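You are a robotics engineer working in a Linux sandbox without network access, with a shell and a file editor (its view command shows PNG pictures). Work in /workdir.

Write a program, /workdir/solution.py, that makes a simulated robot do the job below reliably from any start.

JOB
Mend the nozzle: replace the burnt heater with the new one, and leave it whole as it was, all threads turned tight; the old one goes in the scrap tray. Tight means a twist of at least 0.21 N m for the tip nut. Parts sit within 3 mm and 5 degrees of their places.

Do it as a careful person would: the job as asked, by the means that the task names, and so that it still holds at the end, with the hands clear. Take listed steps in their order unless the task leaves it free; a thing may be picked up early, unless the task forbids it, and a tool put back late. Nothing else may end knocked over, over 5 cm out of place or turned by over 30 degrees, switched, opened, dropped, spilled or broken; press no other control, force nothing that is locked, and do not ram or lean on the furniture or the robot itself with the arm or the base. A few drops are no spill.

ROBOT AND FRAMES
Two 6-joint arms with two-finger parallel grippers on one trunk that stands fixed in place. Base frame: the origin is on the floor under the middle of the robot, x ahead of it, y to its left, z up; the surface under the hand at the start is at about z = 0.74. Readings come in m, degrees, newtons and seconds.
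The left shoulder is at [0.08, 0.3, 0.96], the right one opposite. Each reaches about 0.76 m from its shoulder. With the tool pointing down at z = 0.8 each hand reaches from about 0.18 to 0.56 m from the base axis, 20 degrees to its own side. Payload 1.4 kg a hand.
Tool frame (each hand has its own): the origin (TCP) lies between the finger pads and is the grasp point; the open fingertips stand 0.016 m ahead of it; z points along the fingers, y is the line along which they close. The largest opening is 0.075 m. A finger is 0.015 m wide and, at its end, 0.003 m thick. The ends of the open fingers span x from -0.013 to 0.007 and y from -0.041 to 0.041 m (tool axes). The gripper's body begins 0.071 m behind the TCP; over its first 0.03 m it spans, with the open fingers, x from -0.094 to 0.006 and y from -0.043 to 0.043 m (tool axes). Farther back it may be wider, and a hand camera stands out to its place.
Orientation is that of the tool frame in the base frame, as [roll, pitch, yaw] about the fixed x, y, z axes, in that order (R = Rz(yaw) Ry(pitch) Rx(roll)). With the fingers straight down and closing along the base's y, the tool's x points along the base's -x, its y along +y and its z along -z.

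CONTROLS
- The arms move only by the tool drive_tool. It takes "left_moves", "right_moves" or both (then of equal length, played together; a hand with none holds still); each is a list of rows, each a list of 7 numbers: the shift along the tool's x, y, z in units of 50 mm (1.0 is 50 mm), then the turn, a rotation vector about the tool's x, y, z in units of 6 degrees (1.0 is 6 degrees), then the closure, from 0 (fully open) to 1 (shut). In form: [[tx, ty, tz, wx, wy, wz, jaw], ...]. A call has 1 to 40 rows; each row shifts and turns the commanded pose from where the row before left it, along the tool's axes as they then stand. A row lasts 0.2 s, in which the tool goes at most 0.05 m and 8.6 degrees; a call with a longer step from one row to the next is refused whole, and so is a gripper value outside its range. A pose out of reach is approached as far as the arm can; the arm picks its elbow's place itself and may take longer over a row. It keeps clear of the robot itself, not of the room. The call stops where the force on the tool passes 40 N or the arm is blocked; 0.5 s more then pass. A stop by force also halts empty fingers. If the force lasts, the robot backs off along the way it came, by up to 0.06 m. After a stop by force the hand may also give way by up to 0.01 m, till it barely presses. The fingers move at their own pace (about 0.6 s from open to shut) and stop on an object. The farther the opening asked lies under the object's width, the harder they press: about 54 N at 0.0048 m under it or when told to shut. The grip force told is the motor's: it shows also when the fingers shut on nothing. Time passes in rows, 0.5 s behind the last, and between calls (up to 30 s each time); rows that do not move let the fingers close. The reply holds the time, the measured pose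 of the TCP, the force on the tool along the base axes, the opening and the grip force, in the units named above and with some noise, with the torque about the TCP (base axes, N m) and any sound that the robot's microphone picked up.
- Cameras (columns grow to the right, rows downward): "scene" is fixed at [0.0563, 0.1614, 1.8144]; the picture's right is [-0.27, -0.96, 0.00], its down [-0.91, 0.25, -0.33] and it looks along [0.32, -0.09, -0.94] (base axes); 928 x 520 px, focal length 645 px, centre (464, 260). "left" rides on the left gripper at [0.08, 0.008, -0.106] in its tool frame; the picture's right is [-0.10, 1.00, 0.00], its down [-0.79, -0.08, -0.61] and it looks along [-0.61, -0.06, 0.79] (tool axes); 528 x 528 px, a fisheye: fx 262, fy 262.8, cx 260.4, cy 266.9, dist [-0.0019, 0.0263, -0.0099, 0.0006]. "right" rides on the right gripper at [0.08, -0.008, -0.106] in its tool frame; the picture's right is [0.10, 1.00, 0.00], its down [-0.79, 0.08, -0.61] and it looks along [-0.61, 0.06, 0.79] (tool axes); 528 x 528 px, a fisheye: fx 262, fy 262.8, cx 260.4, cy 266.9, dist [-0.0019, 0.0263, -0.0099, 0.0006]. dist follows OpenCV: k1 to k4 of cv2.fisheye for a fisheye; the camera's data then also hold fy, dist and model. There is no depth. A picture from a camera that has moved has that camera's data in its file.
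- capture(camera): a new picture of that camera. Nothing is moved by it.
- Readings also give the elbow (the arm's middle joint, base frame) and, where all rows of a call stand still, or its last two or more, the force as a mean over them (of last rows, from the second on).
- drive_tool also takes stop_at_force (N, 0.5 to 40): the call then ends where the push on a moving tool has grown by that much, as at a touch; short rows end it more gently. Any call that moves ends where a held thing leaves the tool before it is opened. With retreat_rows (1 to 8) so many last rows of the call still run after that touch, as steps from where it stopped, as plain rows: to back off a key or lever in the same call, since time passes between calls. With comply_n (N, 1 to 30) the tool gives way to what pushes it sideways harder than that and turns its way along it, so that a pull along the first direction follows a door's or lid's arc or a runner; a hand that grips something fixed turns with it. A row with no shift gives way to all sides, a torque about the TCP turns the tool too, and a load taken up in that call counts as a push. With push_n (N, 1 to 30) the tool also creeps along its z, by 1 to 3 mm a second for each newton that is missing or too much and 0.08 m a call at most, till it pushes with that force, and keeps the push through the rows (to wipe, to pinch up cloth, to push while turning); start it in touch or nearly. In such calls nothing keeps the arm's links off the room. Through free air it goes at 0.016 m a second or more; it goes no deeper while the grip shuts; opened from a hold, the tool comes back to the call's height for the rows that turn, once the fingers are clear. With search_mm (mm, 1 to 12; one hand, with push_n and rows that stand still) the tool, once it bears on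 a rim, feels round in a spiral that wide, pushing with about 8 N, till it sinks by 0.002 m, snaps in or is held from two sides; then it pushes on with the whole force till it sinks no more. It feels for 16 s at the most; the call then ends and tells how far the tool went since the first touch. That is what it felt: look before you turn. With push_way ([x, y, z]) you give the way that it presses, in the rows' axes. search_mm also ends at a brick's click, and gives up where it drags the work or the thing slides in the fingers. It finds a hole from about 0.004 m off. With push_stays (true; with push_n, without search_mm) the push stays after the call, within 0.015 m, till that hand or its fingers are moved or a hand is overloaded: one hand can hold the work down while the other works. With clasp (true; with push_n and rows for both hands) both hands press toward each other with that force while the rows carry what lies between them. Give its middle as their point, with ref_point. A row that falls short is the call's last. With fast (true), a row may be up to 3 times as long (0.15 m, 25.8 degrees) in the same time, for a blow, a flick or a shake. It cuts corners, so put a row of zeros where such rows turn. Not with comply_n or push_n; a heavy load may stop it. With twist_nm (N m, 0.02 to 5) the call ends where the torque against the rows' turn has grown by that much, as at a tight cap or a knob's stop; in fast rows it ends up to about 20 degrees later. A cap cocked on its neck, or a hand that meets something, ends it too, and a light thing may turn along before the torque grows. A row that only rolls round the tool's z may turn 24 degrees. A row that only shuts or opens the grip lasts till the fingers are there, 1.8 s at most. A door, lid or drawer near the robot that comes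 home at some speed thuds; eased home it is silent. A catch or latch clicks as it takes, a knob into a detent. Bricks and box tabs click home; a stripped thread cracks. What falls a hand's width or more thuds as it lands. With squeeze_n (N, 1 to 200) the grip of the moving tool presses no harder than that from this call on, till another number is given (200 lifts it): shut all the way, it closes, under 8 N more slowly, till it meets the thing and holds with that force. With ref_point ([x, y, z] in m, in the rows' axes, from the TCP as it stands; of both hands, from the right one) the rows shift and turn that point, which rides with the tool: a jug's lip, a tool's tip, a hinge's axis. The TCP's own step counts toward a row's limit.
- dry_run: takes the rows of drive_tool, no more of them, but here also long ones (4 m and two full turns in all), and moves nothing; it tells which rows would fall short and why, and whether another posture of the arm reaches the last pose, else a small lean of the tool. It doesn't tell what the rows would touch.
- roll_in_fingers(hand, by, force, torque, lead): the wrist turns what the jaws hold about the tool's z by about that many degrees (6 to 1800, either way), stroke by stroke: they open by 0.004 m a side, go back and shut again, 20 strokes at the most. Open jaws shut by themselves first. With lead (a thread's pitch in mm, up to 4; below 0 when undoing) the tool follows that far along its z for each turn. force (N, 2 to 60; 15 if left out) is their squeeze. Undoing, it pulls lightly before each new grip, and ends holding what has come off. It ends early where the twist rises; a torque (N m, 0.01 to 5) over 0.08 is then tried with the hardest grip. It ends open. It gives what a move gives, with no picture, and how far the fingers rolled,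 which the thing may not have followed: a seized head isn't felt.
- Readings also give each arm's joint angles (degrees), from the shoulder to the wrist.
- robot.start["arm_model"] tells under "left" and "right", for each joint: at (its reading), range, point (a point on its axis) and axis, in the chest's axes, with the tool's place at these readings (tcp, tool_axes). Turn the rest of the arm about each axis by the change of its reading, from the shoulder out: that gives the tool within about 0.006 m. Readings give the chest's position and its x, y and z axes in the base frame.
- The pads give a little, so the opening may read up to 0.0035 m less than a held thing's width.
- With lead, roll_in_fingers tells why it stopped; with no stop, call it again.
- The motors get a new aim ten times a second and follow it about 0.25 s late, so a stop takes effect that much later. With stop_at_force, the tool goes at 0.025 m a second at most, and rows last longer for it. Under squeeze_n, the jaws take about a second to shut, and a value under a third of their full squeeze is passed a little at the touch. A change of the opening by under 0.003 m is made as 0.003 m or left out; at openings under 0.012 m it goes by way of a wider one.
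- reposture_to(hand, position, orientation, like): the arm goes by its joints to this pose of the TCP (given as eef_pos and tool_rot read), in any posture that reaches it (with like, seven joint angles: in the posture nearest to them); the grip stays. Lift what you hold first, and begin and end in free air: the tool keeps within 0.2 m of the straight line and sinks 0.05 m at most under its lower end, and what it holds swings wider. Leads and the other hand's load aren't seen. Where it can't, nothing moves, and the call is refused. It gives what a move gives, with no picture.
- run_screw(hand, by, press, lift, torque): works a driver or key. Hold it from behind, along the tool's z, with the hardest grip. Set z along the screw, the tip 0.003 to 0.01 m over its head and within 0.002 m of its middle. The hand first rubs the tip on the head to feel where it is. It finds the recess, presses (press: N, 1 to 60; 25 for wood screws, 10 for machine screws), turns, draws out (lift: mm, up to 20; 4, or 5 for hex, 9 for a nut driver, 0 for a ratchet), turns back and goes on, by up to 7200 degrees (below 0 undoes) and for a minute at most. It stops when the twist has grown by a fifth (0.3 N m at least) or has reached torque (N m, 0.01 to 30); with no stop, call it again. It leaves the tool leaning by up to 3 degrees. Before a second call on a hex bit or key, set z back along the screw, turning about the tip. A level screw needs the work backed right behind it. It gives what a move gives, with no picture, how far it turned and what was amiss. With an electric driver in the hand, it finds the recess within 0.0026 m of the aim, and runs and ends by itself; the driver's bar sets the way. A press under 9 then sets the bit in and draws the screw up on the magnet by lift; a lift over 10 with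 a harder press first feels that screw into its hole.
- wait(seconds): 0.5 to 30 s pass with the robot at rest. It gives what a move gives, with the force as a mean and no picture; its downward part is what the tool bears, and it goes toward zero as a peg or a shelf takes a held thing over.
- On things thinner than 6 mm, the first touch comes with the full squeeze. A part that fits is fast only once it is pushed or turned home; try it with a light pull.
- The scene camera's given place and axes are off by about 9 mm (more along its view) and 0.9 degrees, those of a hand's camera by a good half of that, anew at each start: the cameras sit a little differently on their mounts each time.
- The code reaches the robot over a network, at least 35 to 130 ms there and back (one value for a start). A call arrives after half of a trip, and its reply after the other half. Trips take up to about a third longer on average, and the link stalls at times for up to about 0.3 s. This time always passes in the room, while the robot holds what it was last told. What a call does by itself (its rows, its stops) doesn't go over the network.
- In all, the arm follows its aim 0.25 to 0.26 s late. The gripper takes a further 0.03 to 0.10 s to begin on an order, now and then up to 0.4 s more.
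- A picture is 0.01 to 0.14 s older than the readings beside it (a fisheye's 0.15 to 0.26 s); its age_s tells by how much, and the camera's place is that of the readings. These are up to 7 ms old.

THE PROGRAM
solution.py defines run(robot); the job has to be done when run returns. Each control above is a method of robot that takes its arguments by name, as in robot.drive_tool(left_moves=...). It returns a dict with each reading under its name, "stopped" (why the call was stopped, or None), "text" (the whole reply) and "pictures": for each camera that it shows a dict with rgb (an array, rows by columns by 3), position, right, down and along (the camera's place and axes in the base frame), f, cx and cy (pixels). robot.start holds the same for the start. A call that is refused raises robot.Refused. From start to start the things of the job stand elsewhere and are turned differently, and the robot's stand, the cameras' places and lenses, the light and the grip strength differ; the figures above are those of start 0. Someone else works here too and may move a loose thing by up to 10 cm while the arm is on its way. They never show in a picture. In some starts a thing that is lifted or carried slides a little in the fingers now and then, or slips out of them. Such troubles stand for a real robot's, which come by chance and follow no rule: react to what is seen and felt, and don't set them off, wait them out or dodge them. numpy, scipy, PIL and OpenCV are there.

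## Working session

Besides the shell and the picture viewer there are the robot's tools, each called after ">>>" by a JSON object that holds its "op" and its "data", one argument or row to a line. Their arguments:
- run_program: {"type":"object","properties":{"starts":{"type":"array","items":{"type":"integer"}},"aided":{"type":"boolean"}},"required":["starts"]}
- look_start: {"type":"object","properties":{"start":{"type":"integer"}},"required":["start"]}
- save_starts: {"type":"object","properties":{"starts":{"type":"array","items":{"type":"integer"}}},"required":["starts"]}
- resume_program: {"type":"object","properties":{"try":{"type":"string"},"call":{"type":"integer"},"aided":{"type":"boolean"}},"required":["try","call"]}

Start 0 reads:
clock: 0.0
left_eef_pos: [0.3956, 0.2998, 0.887]
left_tool_rot: [179.5, -0.2, 179.3]
left_wrist_force: [1.1, -0.3, 0.2]
left_torque: [-0.04, 0.0, -0.02]
left_finger_gap: 0.075
left_grip_force: 0.1
left_joint angles: [0.3, 26.5, 0.0, 93.1, 60.5, 90.5, -0.4]
left_elbow: [0.198, 0.299, 1.1959]
right_eef_pos: [0.3975, -0.3042, 0.885]
right_tool_rot: [-179.3, 0.4, 180.0]
right_wrist_force: [-0.5, -0.1, -0.1]
right_torque: [0.0, -0.02, 0.03]
right_finger_gap: 0.075
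right_grip_force: 0.0
right_joint angles: [-0.3, 26.5, 0.0, 93.5, 59.5, 90.7, -0.3]
right_elbow: [0.1981, -0.301, 1.196]
chest position: [-0.0001, 0.0, 0.96]
chest axes: [[1.0, 0.0, 0.0], [0.0, 1.0, 0.0], [0.0, 0.0, 1.0]]
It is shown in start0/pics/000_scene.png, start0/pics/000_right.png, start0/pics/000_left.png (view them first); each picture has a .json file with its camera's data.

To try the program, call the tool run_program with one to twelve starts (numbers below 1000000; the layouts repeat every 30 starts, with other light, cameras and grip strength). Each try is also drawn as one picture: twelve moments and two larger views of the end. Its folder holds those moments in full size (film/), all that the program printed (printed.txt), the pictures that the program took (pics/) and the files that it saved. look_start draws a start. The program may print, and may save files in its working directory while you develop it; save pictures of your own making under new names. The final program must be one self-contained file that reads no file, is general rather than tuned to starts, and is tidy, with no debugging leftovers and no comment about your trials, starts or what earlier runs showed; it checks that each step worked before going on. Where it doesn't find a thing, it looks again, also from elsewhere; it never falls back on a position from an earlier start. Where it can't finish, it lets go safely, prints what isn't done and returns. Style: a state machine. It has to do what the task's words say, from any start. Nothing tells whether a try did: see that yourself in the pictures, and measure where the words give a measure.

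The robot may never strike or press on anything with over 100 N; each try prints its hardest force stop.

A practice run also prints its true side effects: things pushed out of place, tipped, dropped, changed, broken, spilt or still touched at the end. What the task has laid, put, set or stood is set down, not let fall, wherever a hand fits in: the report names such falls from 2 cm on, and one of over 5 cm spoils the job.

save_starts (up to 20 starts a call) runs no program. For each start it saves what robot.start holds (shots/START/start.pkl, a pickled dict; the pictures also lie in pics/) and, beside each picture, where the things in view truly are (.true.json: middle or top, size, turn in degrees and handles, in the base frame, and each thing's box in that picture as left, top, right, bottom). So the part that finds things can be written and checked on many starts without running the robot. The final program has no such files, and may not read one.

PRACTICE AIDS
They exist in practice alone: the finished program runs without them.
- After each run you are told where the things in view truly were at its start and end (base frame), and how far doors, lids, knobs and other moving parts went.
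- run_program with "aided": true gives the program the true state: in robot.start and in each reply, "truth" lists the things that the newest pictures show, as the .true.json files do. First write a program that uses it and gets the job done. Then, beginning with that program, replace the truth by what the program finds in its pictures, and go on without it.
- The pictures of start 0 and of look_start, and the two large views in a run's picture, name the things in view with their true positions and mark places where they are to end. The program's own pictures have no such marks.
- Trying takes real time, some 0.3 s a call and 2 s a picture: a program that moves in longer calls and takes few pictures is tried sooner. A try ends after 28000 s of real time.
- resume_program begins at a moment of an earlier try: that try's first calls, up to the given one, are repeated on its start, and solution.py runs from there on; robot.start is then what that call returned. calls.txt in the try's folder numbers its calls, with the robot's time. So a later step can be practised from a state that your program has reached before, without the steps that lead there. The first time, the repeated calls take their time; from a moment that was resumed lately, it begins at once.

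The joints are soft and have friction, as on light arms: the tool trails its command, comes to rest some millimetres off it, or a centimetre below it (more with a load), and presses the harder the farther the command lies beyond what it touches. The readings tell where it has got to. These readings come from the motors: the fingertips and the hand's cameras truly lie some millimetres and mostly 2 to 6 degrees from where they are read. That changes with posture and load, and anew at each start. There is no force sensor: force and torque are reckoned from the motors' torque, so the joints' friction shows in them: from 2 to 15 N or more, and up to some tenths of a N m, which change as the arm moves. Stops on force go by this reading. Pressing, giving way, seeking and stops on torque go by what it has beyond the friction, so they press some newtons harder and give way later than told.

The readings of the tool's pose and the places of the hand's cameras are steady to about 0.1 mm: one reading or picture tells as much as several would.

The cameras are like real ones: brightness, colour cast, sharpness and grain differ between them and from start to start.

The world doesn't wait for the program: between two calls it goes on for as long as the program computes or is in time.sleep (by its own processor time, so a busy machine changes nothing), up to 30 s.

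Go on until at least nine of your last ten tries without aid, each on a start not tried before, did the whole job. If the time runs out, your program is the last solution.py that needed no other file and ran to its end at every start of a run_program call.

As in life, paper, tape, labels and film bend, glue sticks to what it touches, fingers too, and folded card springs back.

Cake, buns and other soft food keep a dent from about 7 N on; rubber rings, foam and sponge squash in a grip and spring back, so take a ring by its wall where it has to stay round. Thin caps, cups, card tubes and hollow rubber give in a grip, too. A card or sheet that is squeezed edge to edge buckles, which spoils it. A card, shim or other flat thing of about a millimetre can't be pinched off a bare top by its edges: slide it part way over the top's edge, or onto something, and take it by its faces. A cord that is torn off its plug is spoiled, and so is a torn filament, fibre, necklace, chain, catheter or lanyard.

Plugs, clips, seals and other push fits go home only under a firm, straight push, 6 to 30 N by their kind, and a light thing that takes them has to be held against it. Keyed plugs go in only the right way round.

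```bash
cd /workdir && ls -laR . | head -50 && cat start0/pics/*.json
```

```text
.:
total 16
drwxr-xr-x  4 agent agent 4096 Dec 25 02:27 .
drwxr-xr-x 22 root  root  4096 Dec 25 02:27 ..
drwxr-xr-x  2 agent agent 4096 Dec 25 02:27 pics
drwxr-xr-x  3 agent agent 4096 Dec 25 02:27 start0

./pics:
total 8
drwxr-xr-x 2 agent agent 4096 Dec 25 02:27 .
drwxr-xr-x 4 agent agent 4096 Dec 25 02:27 ..

./start0:
total 12
drwxr-xr-x 3 agent agent 4096 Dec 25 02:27 .
drwxr-xr-x 4 agent agent 4096 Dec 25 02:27 ..
drwxr-xr-x 2 agent agent 4096 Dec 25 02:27 pics

./start0/pics:
total 1376
drwxr-xr-x 2 agent agent   4096 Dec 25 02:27 .
drwxr-xr-x 3 agent agent   4096 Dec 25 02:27 ..
-rw-r--r-- 1 agent agent    273 Jan  1  1970 000_left.json
-rw-r--r-- 1 agent agent 380402 Jan  1  1970 000_left.png
-rw-r--r-- 1 agent agent    273 Jan  1  1970 000_right.json
-rw-r--r-- 1 agent agent 294482 Jan  1  1970 000_right.png
-rw-r--r-- 1 agent agent    199 Jan  1  1970 000_scene.json
-rw-r--r-- 1 agent agent 709478 Jan  1  1970 000_scene.png
{"position": [0.3174, 0.3073, 0.9943], "right": [0.1089, 0.994, 0.0083], "down": [0.7871, -0.0914, 0.61], "along": [0.6072, -0.0599, -0.7923], "f": 262.0, "cx": 260.4, "cy": 266.9, "fy": 262.8, "dist": [-0.0019, 0.0263, -0.0099, 0.0006], "model": "fisheye", "age_s": 0.176}{"position": [0.3183, -0.3104, 0.9905], "right": [-0.0987, 0.995, -0.0137], "down": [0.7814, 0.086, 0.6181], "along": [0.6162, 0.0503, -0.786], "f": 262.0, "cx": 260.4, "cy": 266.9, "fy": 262.8, "dist": [-0.0019, 0.0263, -0.0099, 0.0006], "model": "fisheye", "age_s": 0.22}{"position": [0.0563, 0.1614, 1.8144], "right": [-0.2688, -0.9632, 0.0], "down": [-0.9091, 0.2537, -0.3304], "along": [0.3182, -0.0888, -0.9439], "f": 644.7, "cx": 464.0, "cy": 260.0, "age_s": 0.128}
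```

View /workdir/start0/pics/000_scene.png

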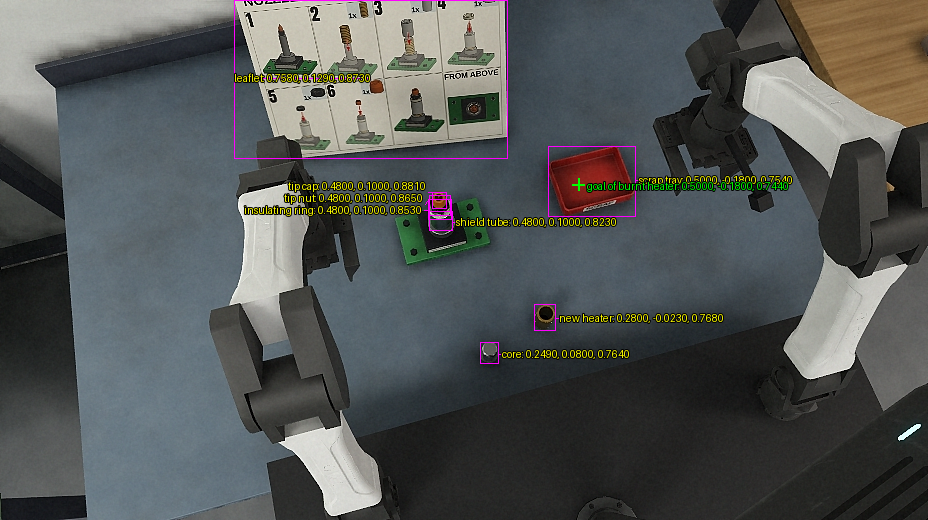

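View /workdir/start0/pics/000_right.png

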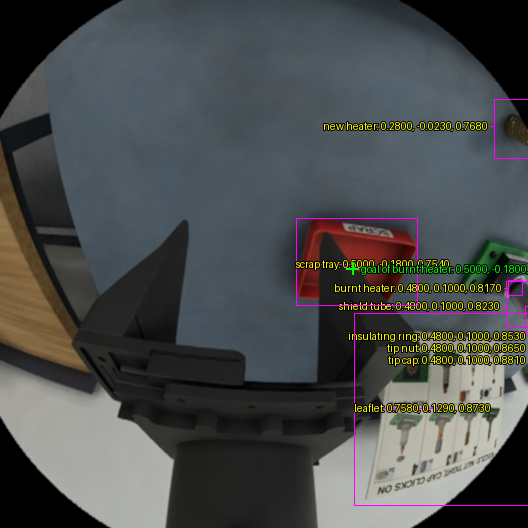

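View /workdir/start0/pics/000_left.png

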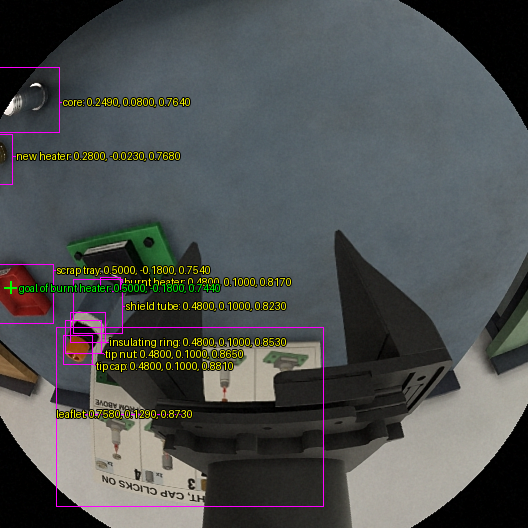

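>>> {"op": "save_starts", "data": {
  "starts": [0,1,2,3,4,5,6,7,8,9,10,11,12,13,14,15,16,17,18,19]
}}

```text
shots/0: start.pkl, pics/000_scene.true.json, pics/000_right.true.json, pics/000_left.true.json
shots/1: start.pkl, pics/000_scene.true.json, pics/000_right.true.json, pics/000_left.true.json
shots/2: start.pkl, pics/000_scene.true.json, pics/000_right.true.json, pics/000_left.true.json
shots/3: start.pkl, pics/000_scene.true.json, pics/000_right.true.json, pics/000_left.true.json
shots/4: start.pkl, pics/000_scene.true.json, pics/000_right.true.json, pics/000_left.true.json
shots/5: start.pkl, pics/000_scene.true.json, pics/000_right.true.json, pics/000_left.true.json
shots/6: start.pkl, pics/000_scene.true.json, pics/000_right.true.json, pics/000_left.true.json
shots/7: start.pkl, pics/000_scene.true.json, pics/000_right.true.json, pics/000_left.true.json
shots/8: start.pkl, pics/000_scene.true.json, pics/000_right.true.json, pics/000_left.true.json
shots/9: start.pkl, pics/000_scene.true.json, pics/000_right.true.json, pics/000_left.true.json
shots/10: start.pkl, pics/000_scene.true.json, pics/000_right.true.json, pics/000_left.true.json
shots/11: start.pkl, pics/000_scene.true.json, pics/000_right.true.json, pics/000_left.true.json
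shots/12: start.pkl, pics/000_scene.true.json, pics/000_right.true.json, pics/000_left.true.json
shots/13: start.pkl, pics/000_scene.true.json, pics/000_right.true.json, pics/000_left.true.json
shots/14: start.pkl, pics/000_scene.true.json, pics/000_right.true.json, pics/000_left.true.json
shots/15: start.pkl, pics/000_scene.true.json, pics/000_right.true.json, pics/000_left.true.json
shots/16: start.pkl, pics/000_scene.true.json, pics/000_right.true.json, pics/000_left.true.json
shots/17: start.pkl, pics/000_scene.true.json, pics/000_right.true.json, pics/000_left.true.json
shots/18: start.pkl, pics/000_scene.true.json, pics/000_right.true.json, pics/000_left.true.json
shots/19: start.pkl, pics/000_scene.true.json, pics/000_right.true.json, pics/000_left.true.json
```

```bash
cd /workdir && nproc && free -g && python3 -c "
import sys,numpy,scipy,cv2,PIL;print(sys.version,numpy.__version__,scipy.__version__,cv2.__version__,PIL.__version__)"; pip list 2>/dev/null | head -60
```

```text
2
               total        used        free      shared  buff/cache   available
Mem:               3           0           3           0           0           3
Swap:              0           0           0
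3.13.15 (main, Aug  5 2026, 12:25:43) [GCC 15.3.0] 2.3.5 1.16.1 4.12.0 12.3.0
```

>>> {"op": "save_starts", "data": {
  "starts": [20,21,22,23,24,25,26,27,28,29]
}}

```text
shots/20: start.pkl, pics/000_scene.true.json, pics/000_right.true.json, pics/000_left.true.json
shots/21: start.pkl, pics/000_scene.true.json, pics/000_right.true.json, pics/000_left.true.json
shots/22: start.pkl, pics/000_scene.true.json, pics/000_right.true.json, pics/000_left.true.json
shots/23: start.pkl, pics/000_scene.true.json, pics/000_right.true.json, pics/000_left.true.json
shots/24: start.pkl, pics/000_scene.true.json, pics/000_right.true.json, pics/000_left.true.json
shots/25: start.pkl, pics/000_scene.true.json, pics/000_right.true.json, pics/000_left.true.json
shots/26: start.pkl, pics/000_scene.true.json, pics/000_right.true.json, pics/000_left.true.json
shots/27: start.pkl, pics/000_scene.true.json, pics/000_right.true.json, pics/000_left.true.json
shots/28: start.pkl, pics/000_scene.true.json, pics/000_right.true.json, pics/000_left.true.json
shots/29: start.pkl, pics/000_scene.true.json, pics/000_right.true.json, pics/000_left.true.json
```

```bash
cd /workdir && ls shots/0 shots/0/pics; cat shots/0/pics/000_scene.true.json; echo; python3 -c "
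import pickle
s=pickle.load(open('shots/0/start.pkl','rb'))
for k,v in s.items():
    if k=='pictures':
        for c,p in v.items(): print(c,{a:(b.shape if a=='rgb' else b) for a,b in p.items()})
    else: print(k,':',v)
"
```

```text
shots/0:
pics
start.pkl

shots/0/pics:
000_left.json
000_left.png
000_left.true.json
000_right.json
000_right.png
000_right.true.json
000_scene.json
000_scene.png
000_scene.true.json
{"time_s": 0.0, "things": [{"name": "new heater", "centre": [0.28, -0.023, 0.768], "size": [0.03, 0.03, 0.055], "yaw": -23.0, "tilt": 0, "foot_top_z": [0.74, 0.795], "box": [534, 304, 555, 330]}, {"name": "shield tube", "centre": [0.48, 0.1, 0.823], "size": [0.037, 0.037, 0.05], "yaw": -90.0, "tilt": 0, "foot_top_z": [0.798, 0.848], "box": [429, 211, 452, 230]}, {"name": "insulating ring", "centre": [0.48, 0.1, 0.853], "size": [0.037, 0.037, 0.01], "yaw": -90.0, "tilt": 0, "foot_top_z": [0.848, 0.858], "box": [428, 199, 451, 219]}, {"name": "tip nut", "centre": [0.48, 0.1, 0.865], "size": [0.029, 0.034, 0.013], "yaw": -90.0, "tilt": 0, "foot_top_z": [0.858, 0.871], "box": [429, 195, 450, 215]}, {"name": "tip cap", "centre": [0.48, 0.1, 0.881], "size": [0.022, 0.022, 0.017], "yaw": -90.0, "tilt": 0, "foot_top_z": [0.872, 0.889], "box": [432, 192, 446, 208]}, {"name": "burnt heater", "centre": [0.48, 0.1, 0.817], "size": [0.03, 0.03, 0.055], "yaw": -90.0, "tilt": 0, "foot_top_z": [0.79, 0.845]}, {"name": "scrap", "top": [0.5, -0.18, 0.744], "size": [0.124, 0.094], "yaw": -90.0}, {"name": "scrap tray", "centre": [0.5, -0.18, 0.754], "size": [0.13, 0.1, 0.028], "yaw": -90.0, "tilt": 0, "foot_top_z": [0.74, 0.768], "box": [548, 146, 635, 216]}, {"name": "core", "centre": [0.249, 0.08, 0.764], "size": [0.03, 0.03, 0.048], "yaw": -78.0, "tilt": 0, "foot_top_z": [0.74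, 0.788], "box": [480, 342, 498, 363]}, {"name": "leaflet", "centre": [0.758, 0.129, 0.873], "size": [0.42, 0.193, 0.265], "yaw": -99.0, "tilt": 0, "foot_top_z": [0.74, 1.005], "box": [234, 0, 507, 158]}]}
stopped : None
text : clock: 0.0
left_eef_pos: [0.3956, 0.2998, 0.887]
left_tool_rot: [179.5, -0.2, 179.3]
left_wrist_force: [1.1, -0.3, 0.2]
left_torque: [-0.04, 0.0, -0.02]
left_finger_gap: 0.075
left_grip_force: 0.1
left_joint angles: [0.3, 26.5, 0.0, 93.1, 60.5, 90.5, -0.4]
left_elbow: [0.198, 0.299, 1.1959]
right_eef_pos: [0.3975, -0.3042, 0.885]
right_tool_rot: [-179.3, 0.4, 180.0]
right_wrist_force: [-0.5, -0.1, -0.1]
right_torque: [0.0, -0.02, 0.03]
right_finger_gap: 0.075
right_grip_force: 0.0
right_joint angles: [-0.3, 26.5, 0.0, 93.5, 59.5, 90.7, -0.3]
right_elbow: [0.1981, -0.301, 1.196]
chest position: [-0.0001, 0.0, 0.96]
chest axes: [[1.0, 0.0, 0.0], [0.0, 1.0, 0.0], [0.0, 0.0, 1.0]]
clock : 0.0
left_eef_pos : [0.3956, 0.2998, 0.887]
left_tool_rot : [179.5, -0.2, 179.3]
left_wrist_force : [1.1, -0.3, 0.2]
left_torque : [-0.04, 0.0, -0.02]
left_finger_gap : 0.075
left_grip_force : 0.1
left_joint angles : [0.3, 26.5, 0.0, 93.1, 60.5, 90.5, -0.4]
left_elbow : [0.198, 0.299, 1.1959]
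right_eef_pos : [0.3975, -0.3042, 0.885]
right_tool_rot : [-179.3, 0.4, 180.0]
right_wrist_force : [-0.5, -0.1, -0.1]
right_torque : [0.0, -0.02, 0.03]
right_finger_gap : 0.075
right_grip_force : 0.0
right_joint angles : [-0.3, 26.5, 0.0, 93.5, 59.5, 90.7, -0.3]
right_elbow : [0.1981, -0.301, 1.196]
chest position : [-0.0001, 0.0, 0.96]
chest axes : [[1.0, 0.0, 0.0], [0.0, 1.0, 0.0], [0.0, 0.0, 1.0]]
scene {'position': array([0.0563, 0.1614, 1.8144]), 'right': array([-0.2688, -0.9632,  0.    ]), 'down': array([-0.9091,  0.2537, -0.3304]), 'along': array([ 0.3182, -0.0888, -0.9439]), 'f': 644.7, 'cx': 464.0, 'cy': 260.0, 'age_s': 0.128, 'rgb': (520, 928, 3)}
right {'position': array([ 0.3183, -0.3104,  0.9905]), 'right': array([-0.0987,  0.995 , -0.0137]), 'down': array([0.7814, 0.086 , 0.6181]), 'along': array([ 0.6162,  0.0503, -0.786 ]), 'f': 262.0, 'cx': 260.4, 'cy': 266.9, 'fy': 262.8, 'dist': array([-0.0019,  0.0263, -0.0099,  0.0006]), 'model': 'fisheye', 'age_s': 0.22, 'rgb': (528, 528, 3)}
left {'position': array([0.3174, 0.3073, 0.9943]), 'right': array([0.1089, 0.994 , 0.0083]), 'down': array([ 0.7871, -0.0914,  0.61  ]), 'along': array([ 0.6072, -0.0599, -0.7923]), 'f': 262.0, 'cx': 260.4, 'cy': 266.9, 'fy': 262.8, 'dist': array([-0.0019,  0.0263, -0.0099,  0.0006]), 'model': 'fisheye', 'age_s': 0.176, 'rgb': (528, 528, 3)}
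arm_model : {'left': {'at': [0.35, 26.52, 0.0, 93.13, 60.54, 90.53, -0.37], 'range': [[-148.0, 173.0], [-88.0, 118.0], [0.0, 0.0], [2.0, 175.0], [-88.0, 88.0], [2.0, 178.0], [-118.0, 118.0]], 'point': [[0.06, 0.3, -0.0409], [0.08, 0.2999, 0.0], [0.08, 0.2999, 0.0], [0.1979, 0.2991, 0.2362], [0.4405, 0.2977, 0.1672], [0.4797, 0.2974, 0.093], [0.4401, 0.298, 0.0579]], 'axis': [[0.0, 0.0, -1.0], [0.0061, 1.0, 0.0], [0.0, 0.0, 0.0], [0.0061, 1.0, 0.0], [0.0061, 1.0, 0.0], [1.0, -0.0061, -0.0033], [0.0033, -0.0092, 1.0]], 'slides': [False, False, False, False, False, False, False], 'tcp': [0.3957, 0.2998, -0.073], 'tool_axes': [[-0.9999, 0.0125, 0.0034], [0.0125, 0.9999, 0.0092], [-0.0033, 0.0092, -1.0]]}, 'right': {'at': [-0.32, 26.5, 0.0, 93.55, 59.53, 90.7, -0.33], 'range': [[-148.0, 173.0], [-88.0, 118.0], [0.0, 0.0], [2.0, 175.0], [-88.0, 88.0], [2.0, 178.0], [-118.0, 118.0]], 'point': [[0.06, -0.3, -0.0409], [0.08, -0.3001, 0.0], [0.08, -0.3001, 0.0], [0.1978, -0.3007, 0.2363], [0.4399, -0.3021, 0.1656], [0.4799, -0.3023, 0.0919], [0.4407, -0.3026, 0.0563]], 'axis': [[0.0, 0.0, 1.0], [0.0056, 1.0, 0.0], [0.0, 0.0, 0.0], [0.0056, 1.0, 0.0], [0.0056, 1.0, 0.0], [-1.0, 0.0056, -0.0075], [0.0074, -0.0123, -0.9999]], 'slides': [False, False, False, False, False, False, False], 'tcp': [0.3977, -0.3042, -0.0751], 'tool_axes': [[-1.0, -0.0002, -0.0074], [-0.0001, 0.9999, -0.0123], [0.0074, -0.0123, -0.9999]]}}
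```

```bash
cd /workdir && python3 -c "
import json
for i in range(30):
    t=json.load(open(f'shots/{i}/pics/000_scene.true.json'))['things']
    print(i)
    for x in t:
        print('   ',x['name'],x.get('centre',x.get('top')),x['size'],x['yaw'],x.get('foot_top_z'))
" | head -150
python3 - <<'E'
from PIL import Image
import numpy as np
ims=[Image.open(f'/workdir/shots/{i}/pics/000_scene.png') for i in range(30)]
for k in range(5):
    W=Image.new('RGB',(928*2,520*3))
    for j in range(6):
        W.paste(ims[k*6+j],((j%2)*928,(j//2)*520))
    W.save(f'/workdir/pics/m{k}.png')
E
```

```text
0
    new heater [0.28, -0.023, 0.768] [0.03, 0.03, 0.055] -23.0 [0.74, 0.795]
    shield tube [0.48, 0.1, 0.823] [0.037, 0.037, 0.05] -90.0 [0.798, 0.848]
    insulating ring [0.48, 0.1, 0.853] [0.037, 0.037, 0.01] -90.0 [0.848, 0.858]
    tip nut [0.48, 0.1, 0.865] [0.029, 0.034, 0.013] -90.0 [0.858, 0.871]
    tip cap [0.48, 0.1, 0.881] [0.022, 0.022, 0.017] -90.0 [0.872, 0.889]
    burnt heater [0.48, 0.1, 0.817] [0.03, 0.03, 0.055] -90.0 [0.79, 0.845]
    scrap [0.5, -0.18, 0.744] [0.124, 0.094] -90.0 None
    scrap tray [0.5, -0.18, 0.754] [0.13, 0.1, 0.028] -90.0 [0.74, 0.768]
    core [0.249, 0.08, 0.764] [0.03, 0.03, 0.048] -78.0 [0.74, 0.788]
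    leaflet [0.758, 0.129, 0.873] [0.42, 0.193, 0.265] -99.0 [0.74, 1.005]
1
    new heater [0.588, 0.097, 0.768] [0.03, 0.03, 0.055] -61.0 [0.74, 0.795]
    shield tube [0.48, 0.05, 0.823] [0.037, 0.037, 0.05] -90.0 [0.798, 0.848]
    insulating ring [0.48, 0.05, 0.853] [0.037, 0.037, 0.01] -90.0 [0.848, 0.858]
    tip nut [0.48, 0.05, 0.865] [0.029, 0.034, 0.013] -90.0 [0.858, 0.871]
    tip cap [0.48, 0.05, 0.881] [0.022, 0.022, 0.017] -90.0 [0.872, 0.889]
    burnt heater [0.48, 0.05, 0.817] [0.03, 0.03, 0.055] -90.0 [0.79, 0.845]
    scrap [0.479, -0.153, 0.744] [0.124, 0.094] 106.0 None
    scrap tray [0.479, -0.153, 0.754] [0.13, 0.1, 0.028] 106.0 [0.74, 0.768]
    core [0.249, 0.03, 0.764] [0.03, 0.03, 0.048] -78.0 [0.74, 0.788]
    leaflet [0.79, 0.117, 0.873] [0.42, 0.193, 0.265] -71.0 [0.74, 1.005]
2
    new heater [0.557, -0.076, 0.768] [0.03, 0.03, 0.055] -3.0 [0.74, 0.795]
    shield tube [0.48, 0.05, 0.823] [0.037, 0.037, 0.05] -90.0 [0.798, 0.848]
    insulating ring [0.48, 0.05, 0.853] [0.037, 0.037, 0.01] -90.0 [0.848, 0.858]
    tip nut [0.48, 0.05, 0.865] [0.029, 0.034, 0.013] -90.0 [0.858, 0.871]
    tip cap [0.48, 0.05, 0.881] [0.022, 0.022, 0.017] -90.0 [0.872, 0.889]
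    burnt heater [0.48, 0.05, 0.817] [0.03, 0.03, 0.055] -90.0 [0.79, 0.845]
    scrap [0.5, -0.23, 0.744] [0.124, 0.094] -90.0 None
    scrap tray [0.5, -0.23, 0.754] [0.13, 0.1, 0.028] -90.0 [0.74, 0.768]
    core [0.249, 0.03, 0.764] [0.03, 0.03, 0.048] -78.0 [0.74, 0.788]
    leaflet [0.697, 0.001, 0.873] [0.42, 0.193, 0.265] -87.0 [0.74, 1.005]
3
    new heater [0.646, -0.066, 0.768] [0.03, 0.03, 0.055] 50.0 [0.74, 0.795]
    shield tube [0.48, 0.1, 0.823] [0.037, 0.037, 0.05] -90.0 [0.798, 0.848]
    insulating ring [0.48, 0.1, 0.853] [0.037, 0.037, 0.01] -90.0 [0.848, 0.858]
    tip nut [0.48, 0.1, 0.865] [0.029, 0.034, 0.013] -90.0 [0.858, 0.871]
    tip cap [0.48, 0.1, 0.881] [0.022, 0.022, 0.017] -90.0 [0.872, 0.889]
    burnt heater [0.48, 0.1, 0.817] [0.03, 0.03, 0.055] -90.0 [0.79, 0.845]
    scrap [0.5, -0.18, 0.744] [0.124, 0.094] -90.0 None
    scrap tray [0.5, -0.18, 0.754] [0.13, 0.1, 0.028] -90.0 [0.74, 0.768]
    leaflet [0.675, 0.215, 0.873] [0.42, 0.193, 0.265] -93.0 [0.74, 1.005]
    core [0.249, 0.08, 0.764] [0.03, 0.03, 0.048] -78.0 [0.74, 0.788]
4
    new heater [0.35, 0.079, 0.768] [0.03, 0.03, 0.055] -36.0 [0.74, 0.795]
    shield tube [0.48, 0.1, 0.823] [0.037, 0.037, 0.05] -90.0 [0.798, 0.848]
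    insulating ring [0.48, 0.1, 0.853] [0.037, 0.037, 0.01] -90.0 [0.848, 0.858]
    tip nut [0.48, 0.1, 0.865] [0.029, 0.034, 0.013] -90.0 [0.858, 0.871]
    tip cap [0.48, 0.1, 0.881] [0.022, 0.022, 0.017] -90.0 [0.872, 0.889]
    burnt heater [0.48, 0.1, 0.817] [0.03, 0.03, 0.055] -90.0 [0.79, 0.845]
    scrap [0.45, -0.123, 0.744] [0.124, 0.094] 9.0 None
    scrap tray [0.45, -0.123, 0.754] [0.13, 0.1, 0.028] 9.0 [0.74, 0.768]
    core [0.249, 0.08, 0.764] [0.03, 0.03, 0.048] -78.0 [0.74, 0.788]
5
    new heater [0.537, 0.319, 0.768] [0.03, 0.03, 0.055] -35.0 [0.74, 0.795]
    shield tube [0.48, 0.2, 0.823] [0.037, 0.037, 0.05] -90.0 [0.798, 0.848]
    insulating ring [0.48, 0.2, 0.853] [0.037, 0.037, 0.01] -90.0 [0.848, 0.858]
    tip nut [0.48, 0.2, 0.865] [0.029, 0.034, 0.013] -90.0 [0.858, 0.871]
    tip cap [0.48, 0.2, 0.881] [0.022, 0.022, 0.017] -90.0 [0.872, 0.889]
    burnt heater [0.48, 0.2, 0.817] [0.03, 0.03, 0.055] -90.0 [0.79, 0.845]
    scrap [0.512, 0.014, 0.744] [0.124, 0.094] 22.0 None
    core [0.249, 0.18, 0.764] [0.03, 0.03, 0.048] -78.0 [0.74, 0.788]
    scrap tray [0.512, 0.014, 0.754] [0.13, 0.1, 0.028] 22.0 [0.74, 0.768]
    leaflet [0.755, 0.088, 0.873] [0.42, 0.193, 0.265] -87.0 [0.74, 1.005]
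6
    new heater [0.399, 0.016, 0.768] [0.03, 0.03, 0.055] 19.0 [0.74, 0.795]
    shield tube [0.48, 0.1, 0.823] [0.037, 0.037, 0.05] -90.0 [0.798, 0.848]
    insulating ring [0.48, 0.1, 0.853] [0.037, 0.037, 0.01] -90.0 [0.848, 0.858]
    tip nut [0.48, 0.1, 0.865] [0.029, 0.034, 0.013] -90.0 [0.858, 0.871]
    tip cap [0.48, 0.1, 0.881] [0.022, 0.022, 0.017] -90.0 [0.872, 0.889]
    burnt heater [0.48, 0.1, 0.817] [0.03, 0.03, 0.055] -90.0 [0.79, 0.845]
    scrap [0.565, -0.064, 0.744] [0.124, 0.094] -84.0 None
    core [0.249, 0.08, 0.764] [0.03, 0.03, 0.048] -78.0 [0.74, 0.788]
    scrap tray [0.565, -0.064, 0.754] [0.13, 0.1, 0.028] -84.0 [0.74, 0.768]
    leaflet [0.751, 0.153, 0.873] [0.42, 0.193, 0.265] -87.0 [0.74, 1.005]
7
    new heater [0.574, -0.01, 0.768] [0.03, 0.03, 0.055] 83.0 [0.74, 0.795]
    shield tube [0.48, 0.05, 0.823] [0.037, 0.037, 0.05] -90.0 [0.798, 0.848]
    insulating ring [0.48, 0.05, 0.853] [0.037, 0.037, 0.01] -90.0 [0.848, 0.858]
    tip nut [0.48, 0.05, 0.865] [0.029, 0.034, 0.013] -90.0 [0.858, 0.871]
    tip cap [0.48, 0.05, 0.881] [0.022, 0.022, 0.017] -90.0 [0.872, 0.889]
    burnt heater [0.48, 0.05, 0.817] [0.03, 0.03, 0.055] -90.0 [0.79, 0.845]
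    scrap [0.456, -0.197, 0.744] [0.124, 0.094] 146.0 None
    scrap tray [0.456, -0.197, 0.754] [0.13, 0.1, 0.028] 146.0 [0.74, 0.768]
    core [0.249, 0.03, 0.764] [0.03, 0.03, 0.048] -78.0 [0.74, 0.788]
8
    new heater [0.407, 0.176, 0.768] [0.03, 0.03, 0.055] 140.0 [0.74, 0.795]
    shield tube [0.48, 0.15, 0.823] [0.037, 0.037, 0.05] -90.0 [0.798, 0.848]
    insulating ring [0.48, 0.15, 0.853] [0.037, 0.037, 0.01] -90.0 [0.848, 0.858]
    tip nut [0.48, 0.15, 0.865] [0.029, 0.034, 0.013] -90.0 [0.858, 0.871]
    tip cap [0.48, 0.15, 0.881] [0.022, 0.022, 0.017] -90.0 [0.872, 0.889]
    burnt heater [0.48, 0.15, 0.817] [0.03, 0.03, 0.055] -90.0 [0.79, 0.845]
    scrap [0.529, -0.044, 0.744] [0.124, 0.094] -3.0 None
    core [0.249, 0.13, 0.764] [0.03, 0.03, 0.048] -78.0 [0.74, 0.788]
    scrap tray [0.529, -0.044, 0.754] [0.13, 0.1, 0.028] -3.0 [0.74, 0.768]
    leaflet [0.731, 0.116, 0.873] [0.42, 0.193, 0.265] -94.0 [0.74, 1.005]
9
    new heater [0.568, 0.092, 0.768] [0.03, 0.03, 0.055] -135.0 [0.74, 0.795]
    shield tube [0.48, 0.1, 0.823] [0.037, 0.037, 0.05] -90.0 [0.798, 0.848]
    insulating ring [0.48, 0.1, 0.853] [0.037, 0.037, 0.01] -90.0 [0.848, 0.858]
    tip nut [0.48, 0.1, 0.865] [0.029, 0.034, 0.013] -90.0 [0.858, 0.871]
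    tip cap [0.48, 0.1, 0.881] [0.022, 0.022, 0.017] -90.0 [0.872, 0.889]
    burnt heater [0.48, 0.1, 0.817] [0.03, 0.03, 0.055] -90.0 [0.79, 0.845]
    scrap [0.514, -0.117, 0.744] [0.124, 0.094] 108.0 None
    scrap tray [0.514, -0.117, 0.754] [0.13, 0.1, 0.028] 108.0 [0.74, 0.768]
    core [0.249, 0.08, 0.764] [0.03, 0.03, 0.048] -78.0 [0.74, 0.788]
    leaflet [0.737, 0.191, 0.873] [0.42, 0.193, 0.265] -85.0 [0.74, 1.005]
10
    new heater [0.533, -0.028, 0.768] [0.03, 0.03, 0.055] 2.0 [0.74, 0.795]
    shield tube [0.48, 0.1, 0.823] [0.037, 0.037, 0.05] -90.0 [0.798, 0.848]
    insulating ring [0.48, 0.1, 0.853] [0.037, 0.037, 0.01] -90.0 [0.848, 0.858]
    tip nut [0.48, 0.1, 0.865] [0.029, 0.034, 0.013] -90.0 [0.858, 0.871]
    tip cap [0.48, 0.1, 0.881] [0.022, 0.022, 0.017] -90.0 [0.872, 0.889]
    burnt heater [0.48, 0.1, 0.817] [0.03, 0.03, 0.055] -90.0 [0.79, 0.845]
    scrap [0.5, -0.18, 0.744] [0.124, 0.094] -90.0 None
    scrap tray [0.5, -0.18, 0.754] [0.13, 0.1, 0.028] -90.0 [0.74, 0.768]
    core [0.249, 0.08, 0.764] [0.03, 0.03, 0.048] -78.0 [0.74, 0.788]
    leaflet [0.727, 0.07, 0.873] [0.42, 0.193, 0.265] -108.0 [0.74, 1.005]
11
    new heater [0.375, 0.037, 0.768] [0.03, 0.03, 0.055] -148.0 [0.74, 0.795]
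    shield tube [0.48, 0.1, 0.823] [0.037, 0.037, 0.05] -90.0 [0.798, 0.848]
    insulating ring [0.48, 0.1, 0.853] [0.037, 0.037, 0.01] -90.0 [0.848, 0.858]
    tip nut [0.48, 0.1, 0.865] [0.029, 0.034, 0.013] -90.0 [0.858, 0.871]
    tip cap [0.48, 0.1, 0.881] [0.022, 0.022, 0.017] -90.0 [0.872, 0.889]
    burnt heater [0.48, 0.1, 0.817] [0.03, 0.03, 0.055] -90.0 [0.79, 0.845]
    scrap [0.411, -0.078, 0.744] [0.124, 0.094] 177.0 None
    scrap tray [0.411, -0.078, 0.754] [0.13, 0.1, 0.028] 177.0 [0.74, 0.768]
    core [0.249, 0.08, 0.764] [0.03, 0.03, 0.048] -78.0 [0.74, 0.788]
    leaflet [0.696, 0.012, 0.873] [0.42, 0.193, 0.265] -88.0 [0.74, 1.005]
12
    new heater [0.529, -0.037, 0.768] [0.03, 0.03, 0.055] 79.0 [0.74, 0.795]
    shield tube [0.48, 0.15, 0.823] [0.037, 0.037, 0.05] -90.0 [0.798, 0.848]
    insulating ring [0.48, 0.15, 0.853] [0.037, 0.037, 0.01] -90.0 [0.848, 0.858]
    tip nut [0.48, 0.15, 0.865] [0.029, 0.034, 0.013] -90.0 [0.858, 0.871]
    tip cap [0.48, 0.15, 0.881] [0.022, 0.022, 0.017] -90.0 [0.872, 0.889]
    burnt heater [0.48, 0.15, 0.817] [0.03, 0.03, 0.055] -90.0 [0.79, 0.845]
    scrap [0.405, -0.031, 0.744] [0.124, 0.094] -85.0 None
    core [0.249, 0.13, 0.764] [0.03, 0.03, 0.048] -78.0 [0.74, 0.788]
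    scrap tray [0.405, -0.031, 0.754] [0.13, 0.1, 0.028] -85.0 [0.74, 0.768]
    leaflet [0.752, 0.092, 0.873] [0.42, 0.193, 0.265] -83.0 [0.74, 1.005]
13
    new heater [0.4, -0.076, 0.768] [0.03, 0.03, 0.055] 45.0 [0.74, 0.795]
    shield tube [0.48, 0.1, 0.823] [0.037, 0.037, 0.05] -90.0 [0.798, 0.848]
    insulating ring [0.48, 0.1, 0.853] [0.037, 0.037, 0.01] -90.0 [0.848, 0.858]
    tip nut [0.48, 0.1, 0.865] [0.029, 0.034, 0.013] -90.0 [0.858, 0.871]
    tip cap [0.48, 0.1, 0.881] [0.022, 0.022, 0.017] -90.0 [0.872, 0.889]
    burnt heater [0.48, 0.1, 0.817] [0.03, 0.03, 0.055] -90.0 [0.79, 0.845]
    scrap [0.538, -0.054, 0.744] [0.124, 0.094] 166.0 None
    core [0.249, 0.08, 0.764] [0.03, 0.03, 0.048] -78.0 [0.74, 0.788]Exception ignored on flushing sys.stdout:
BrokenPipeError: [Errno 32] Broken pipe
```

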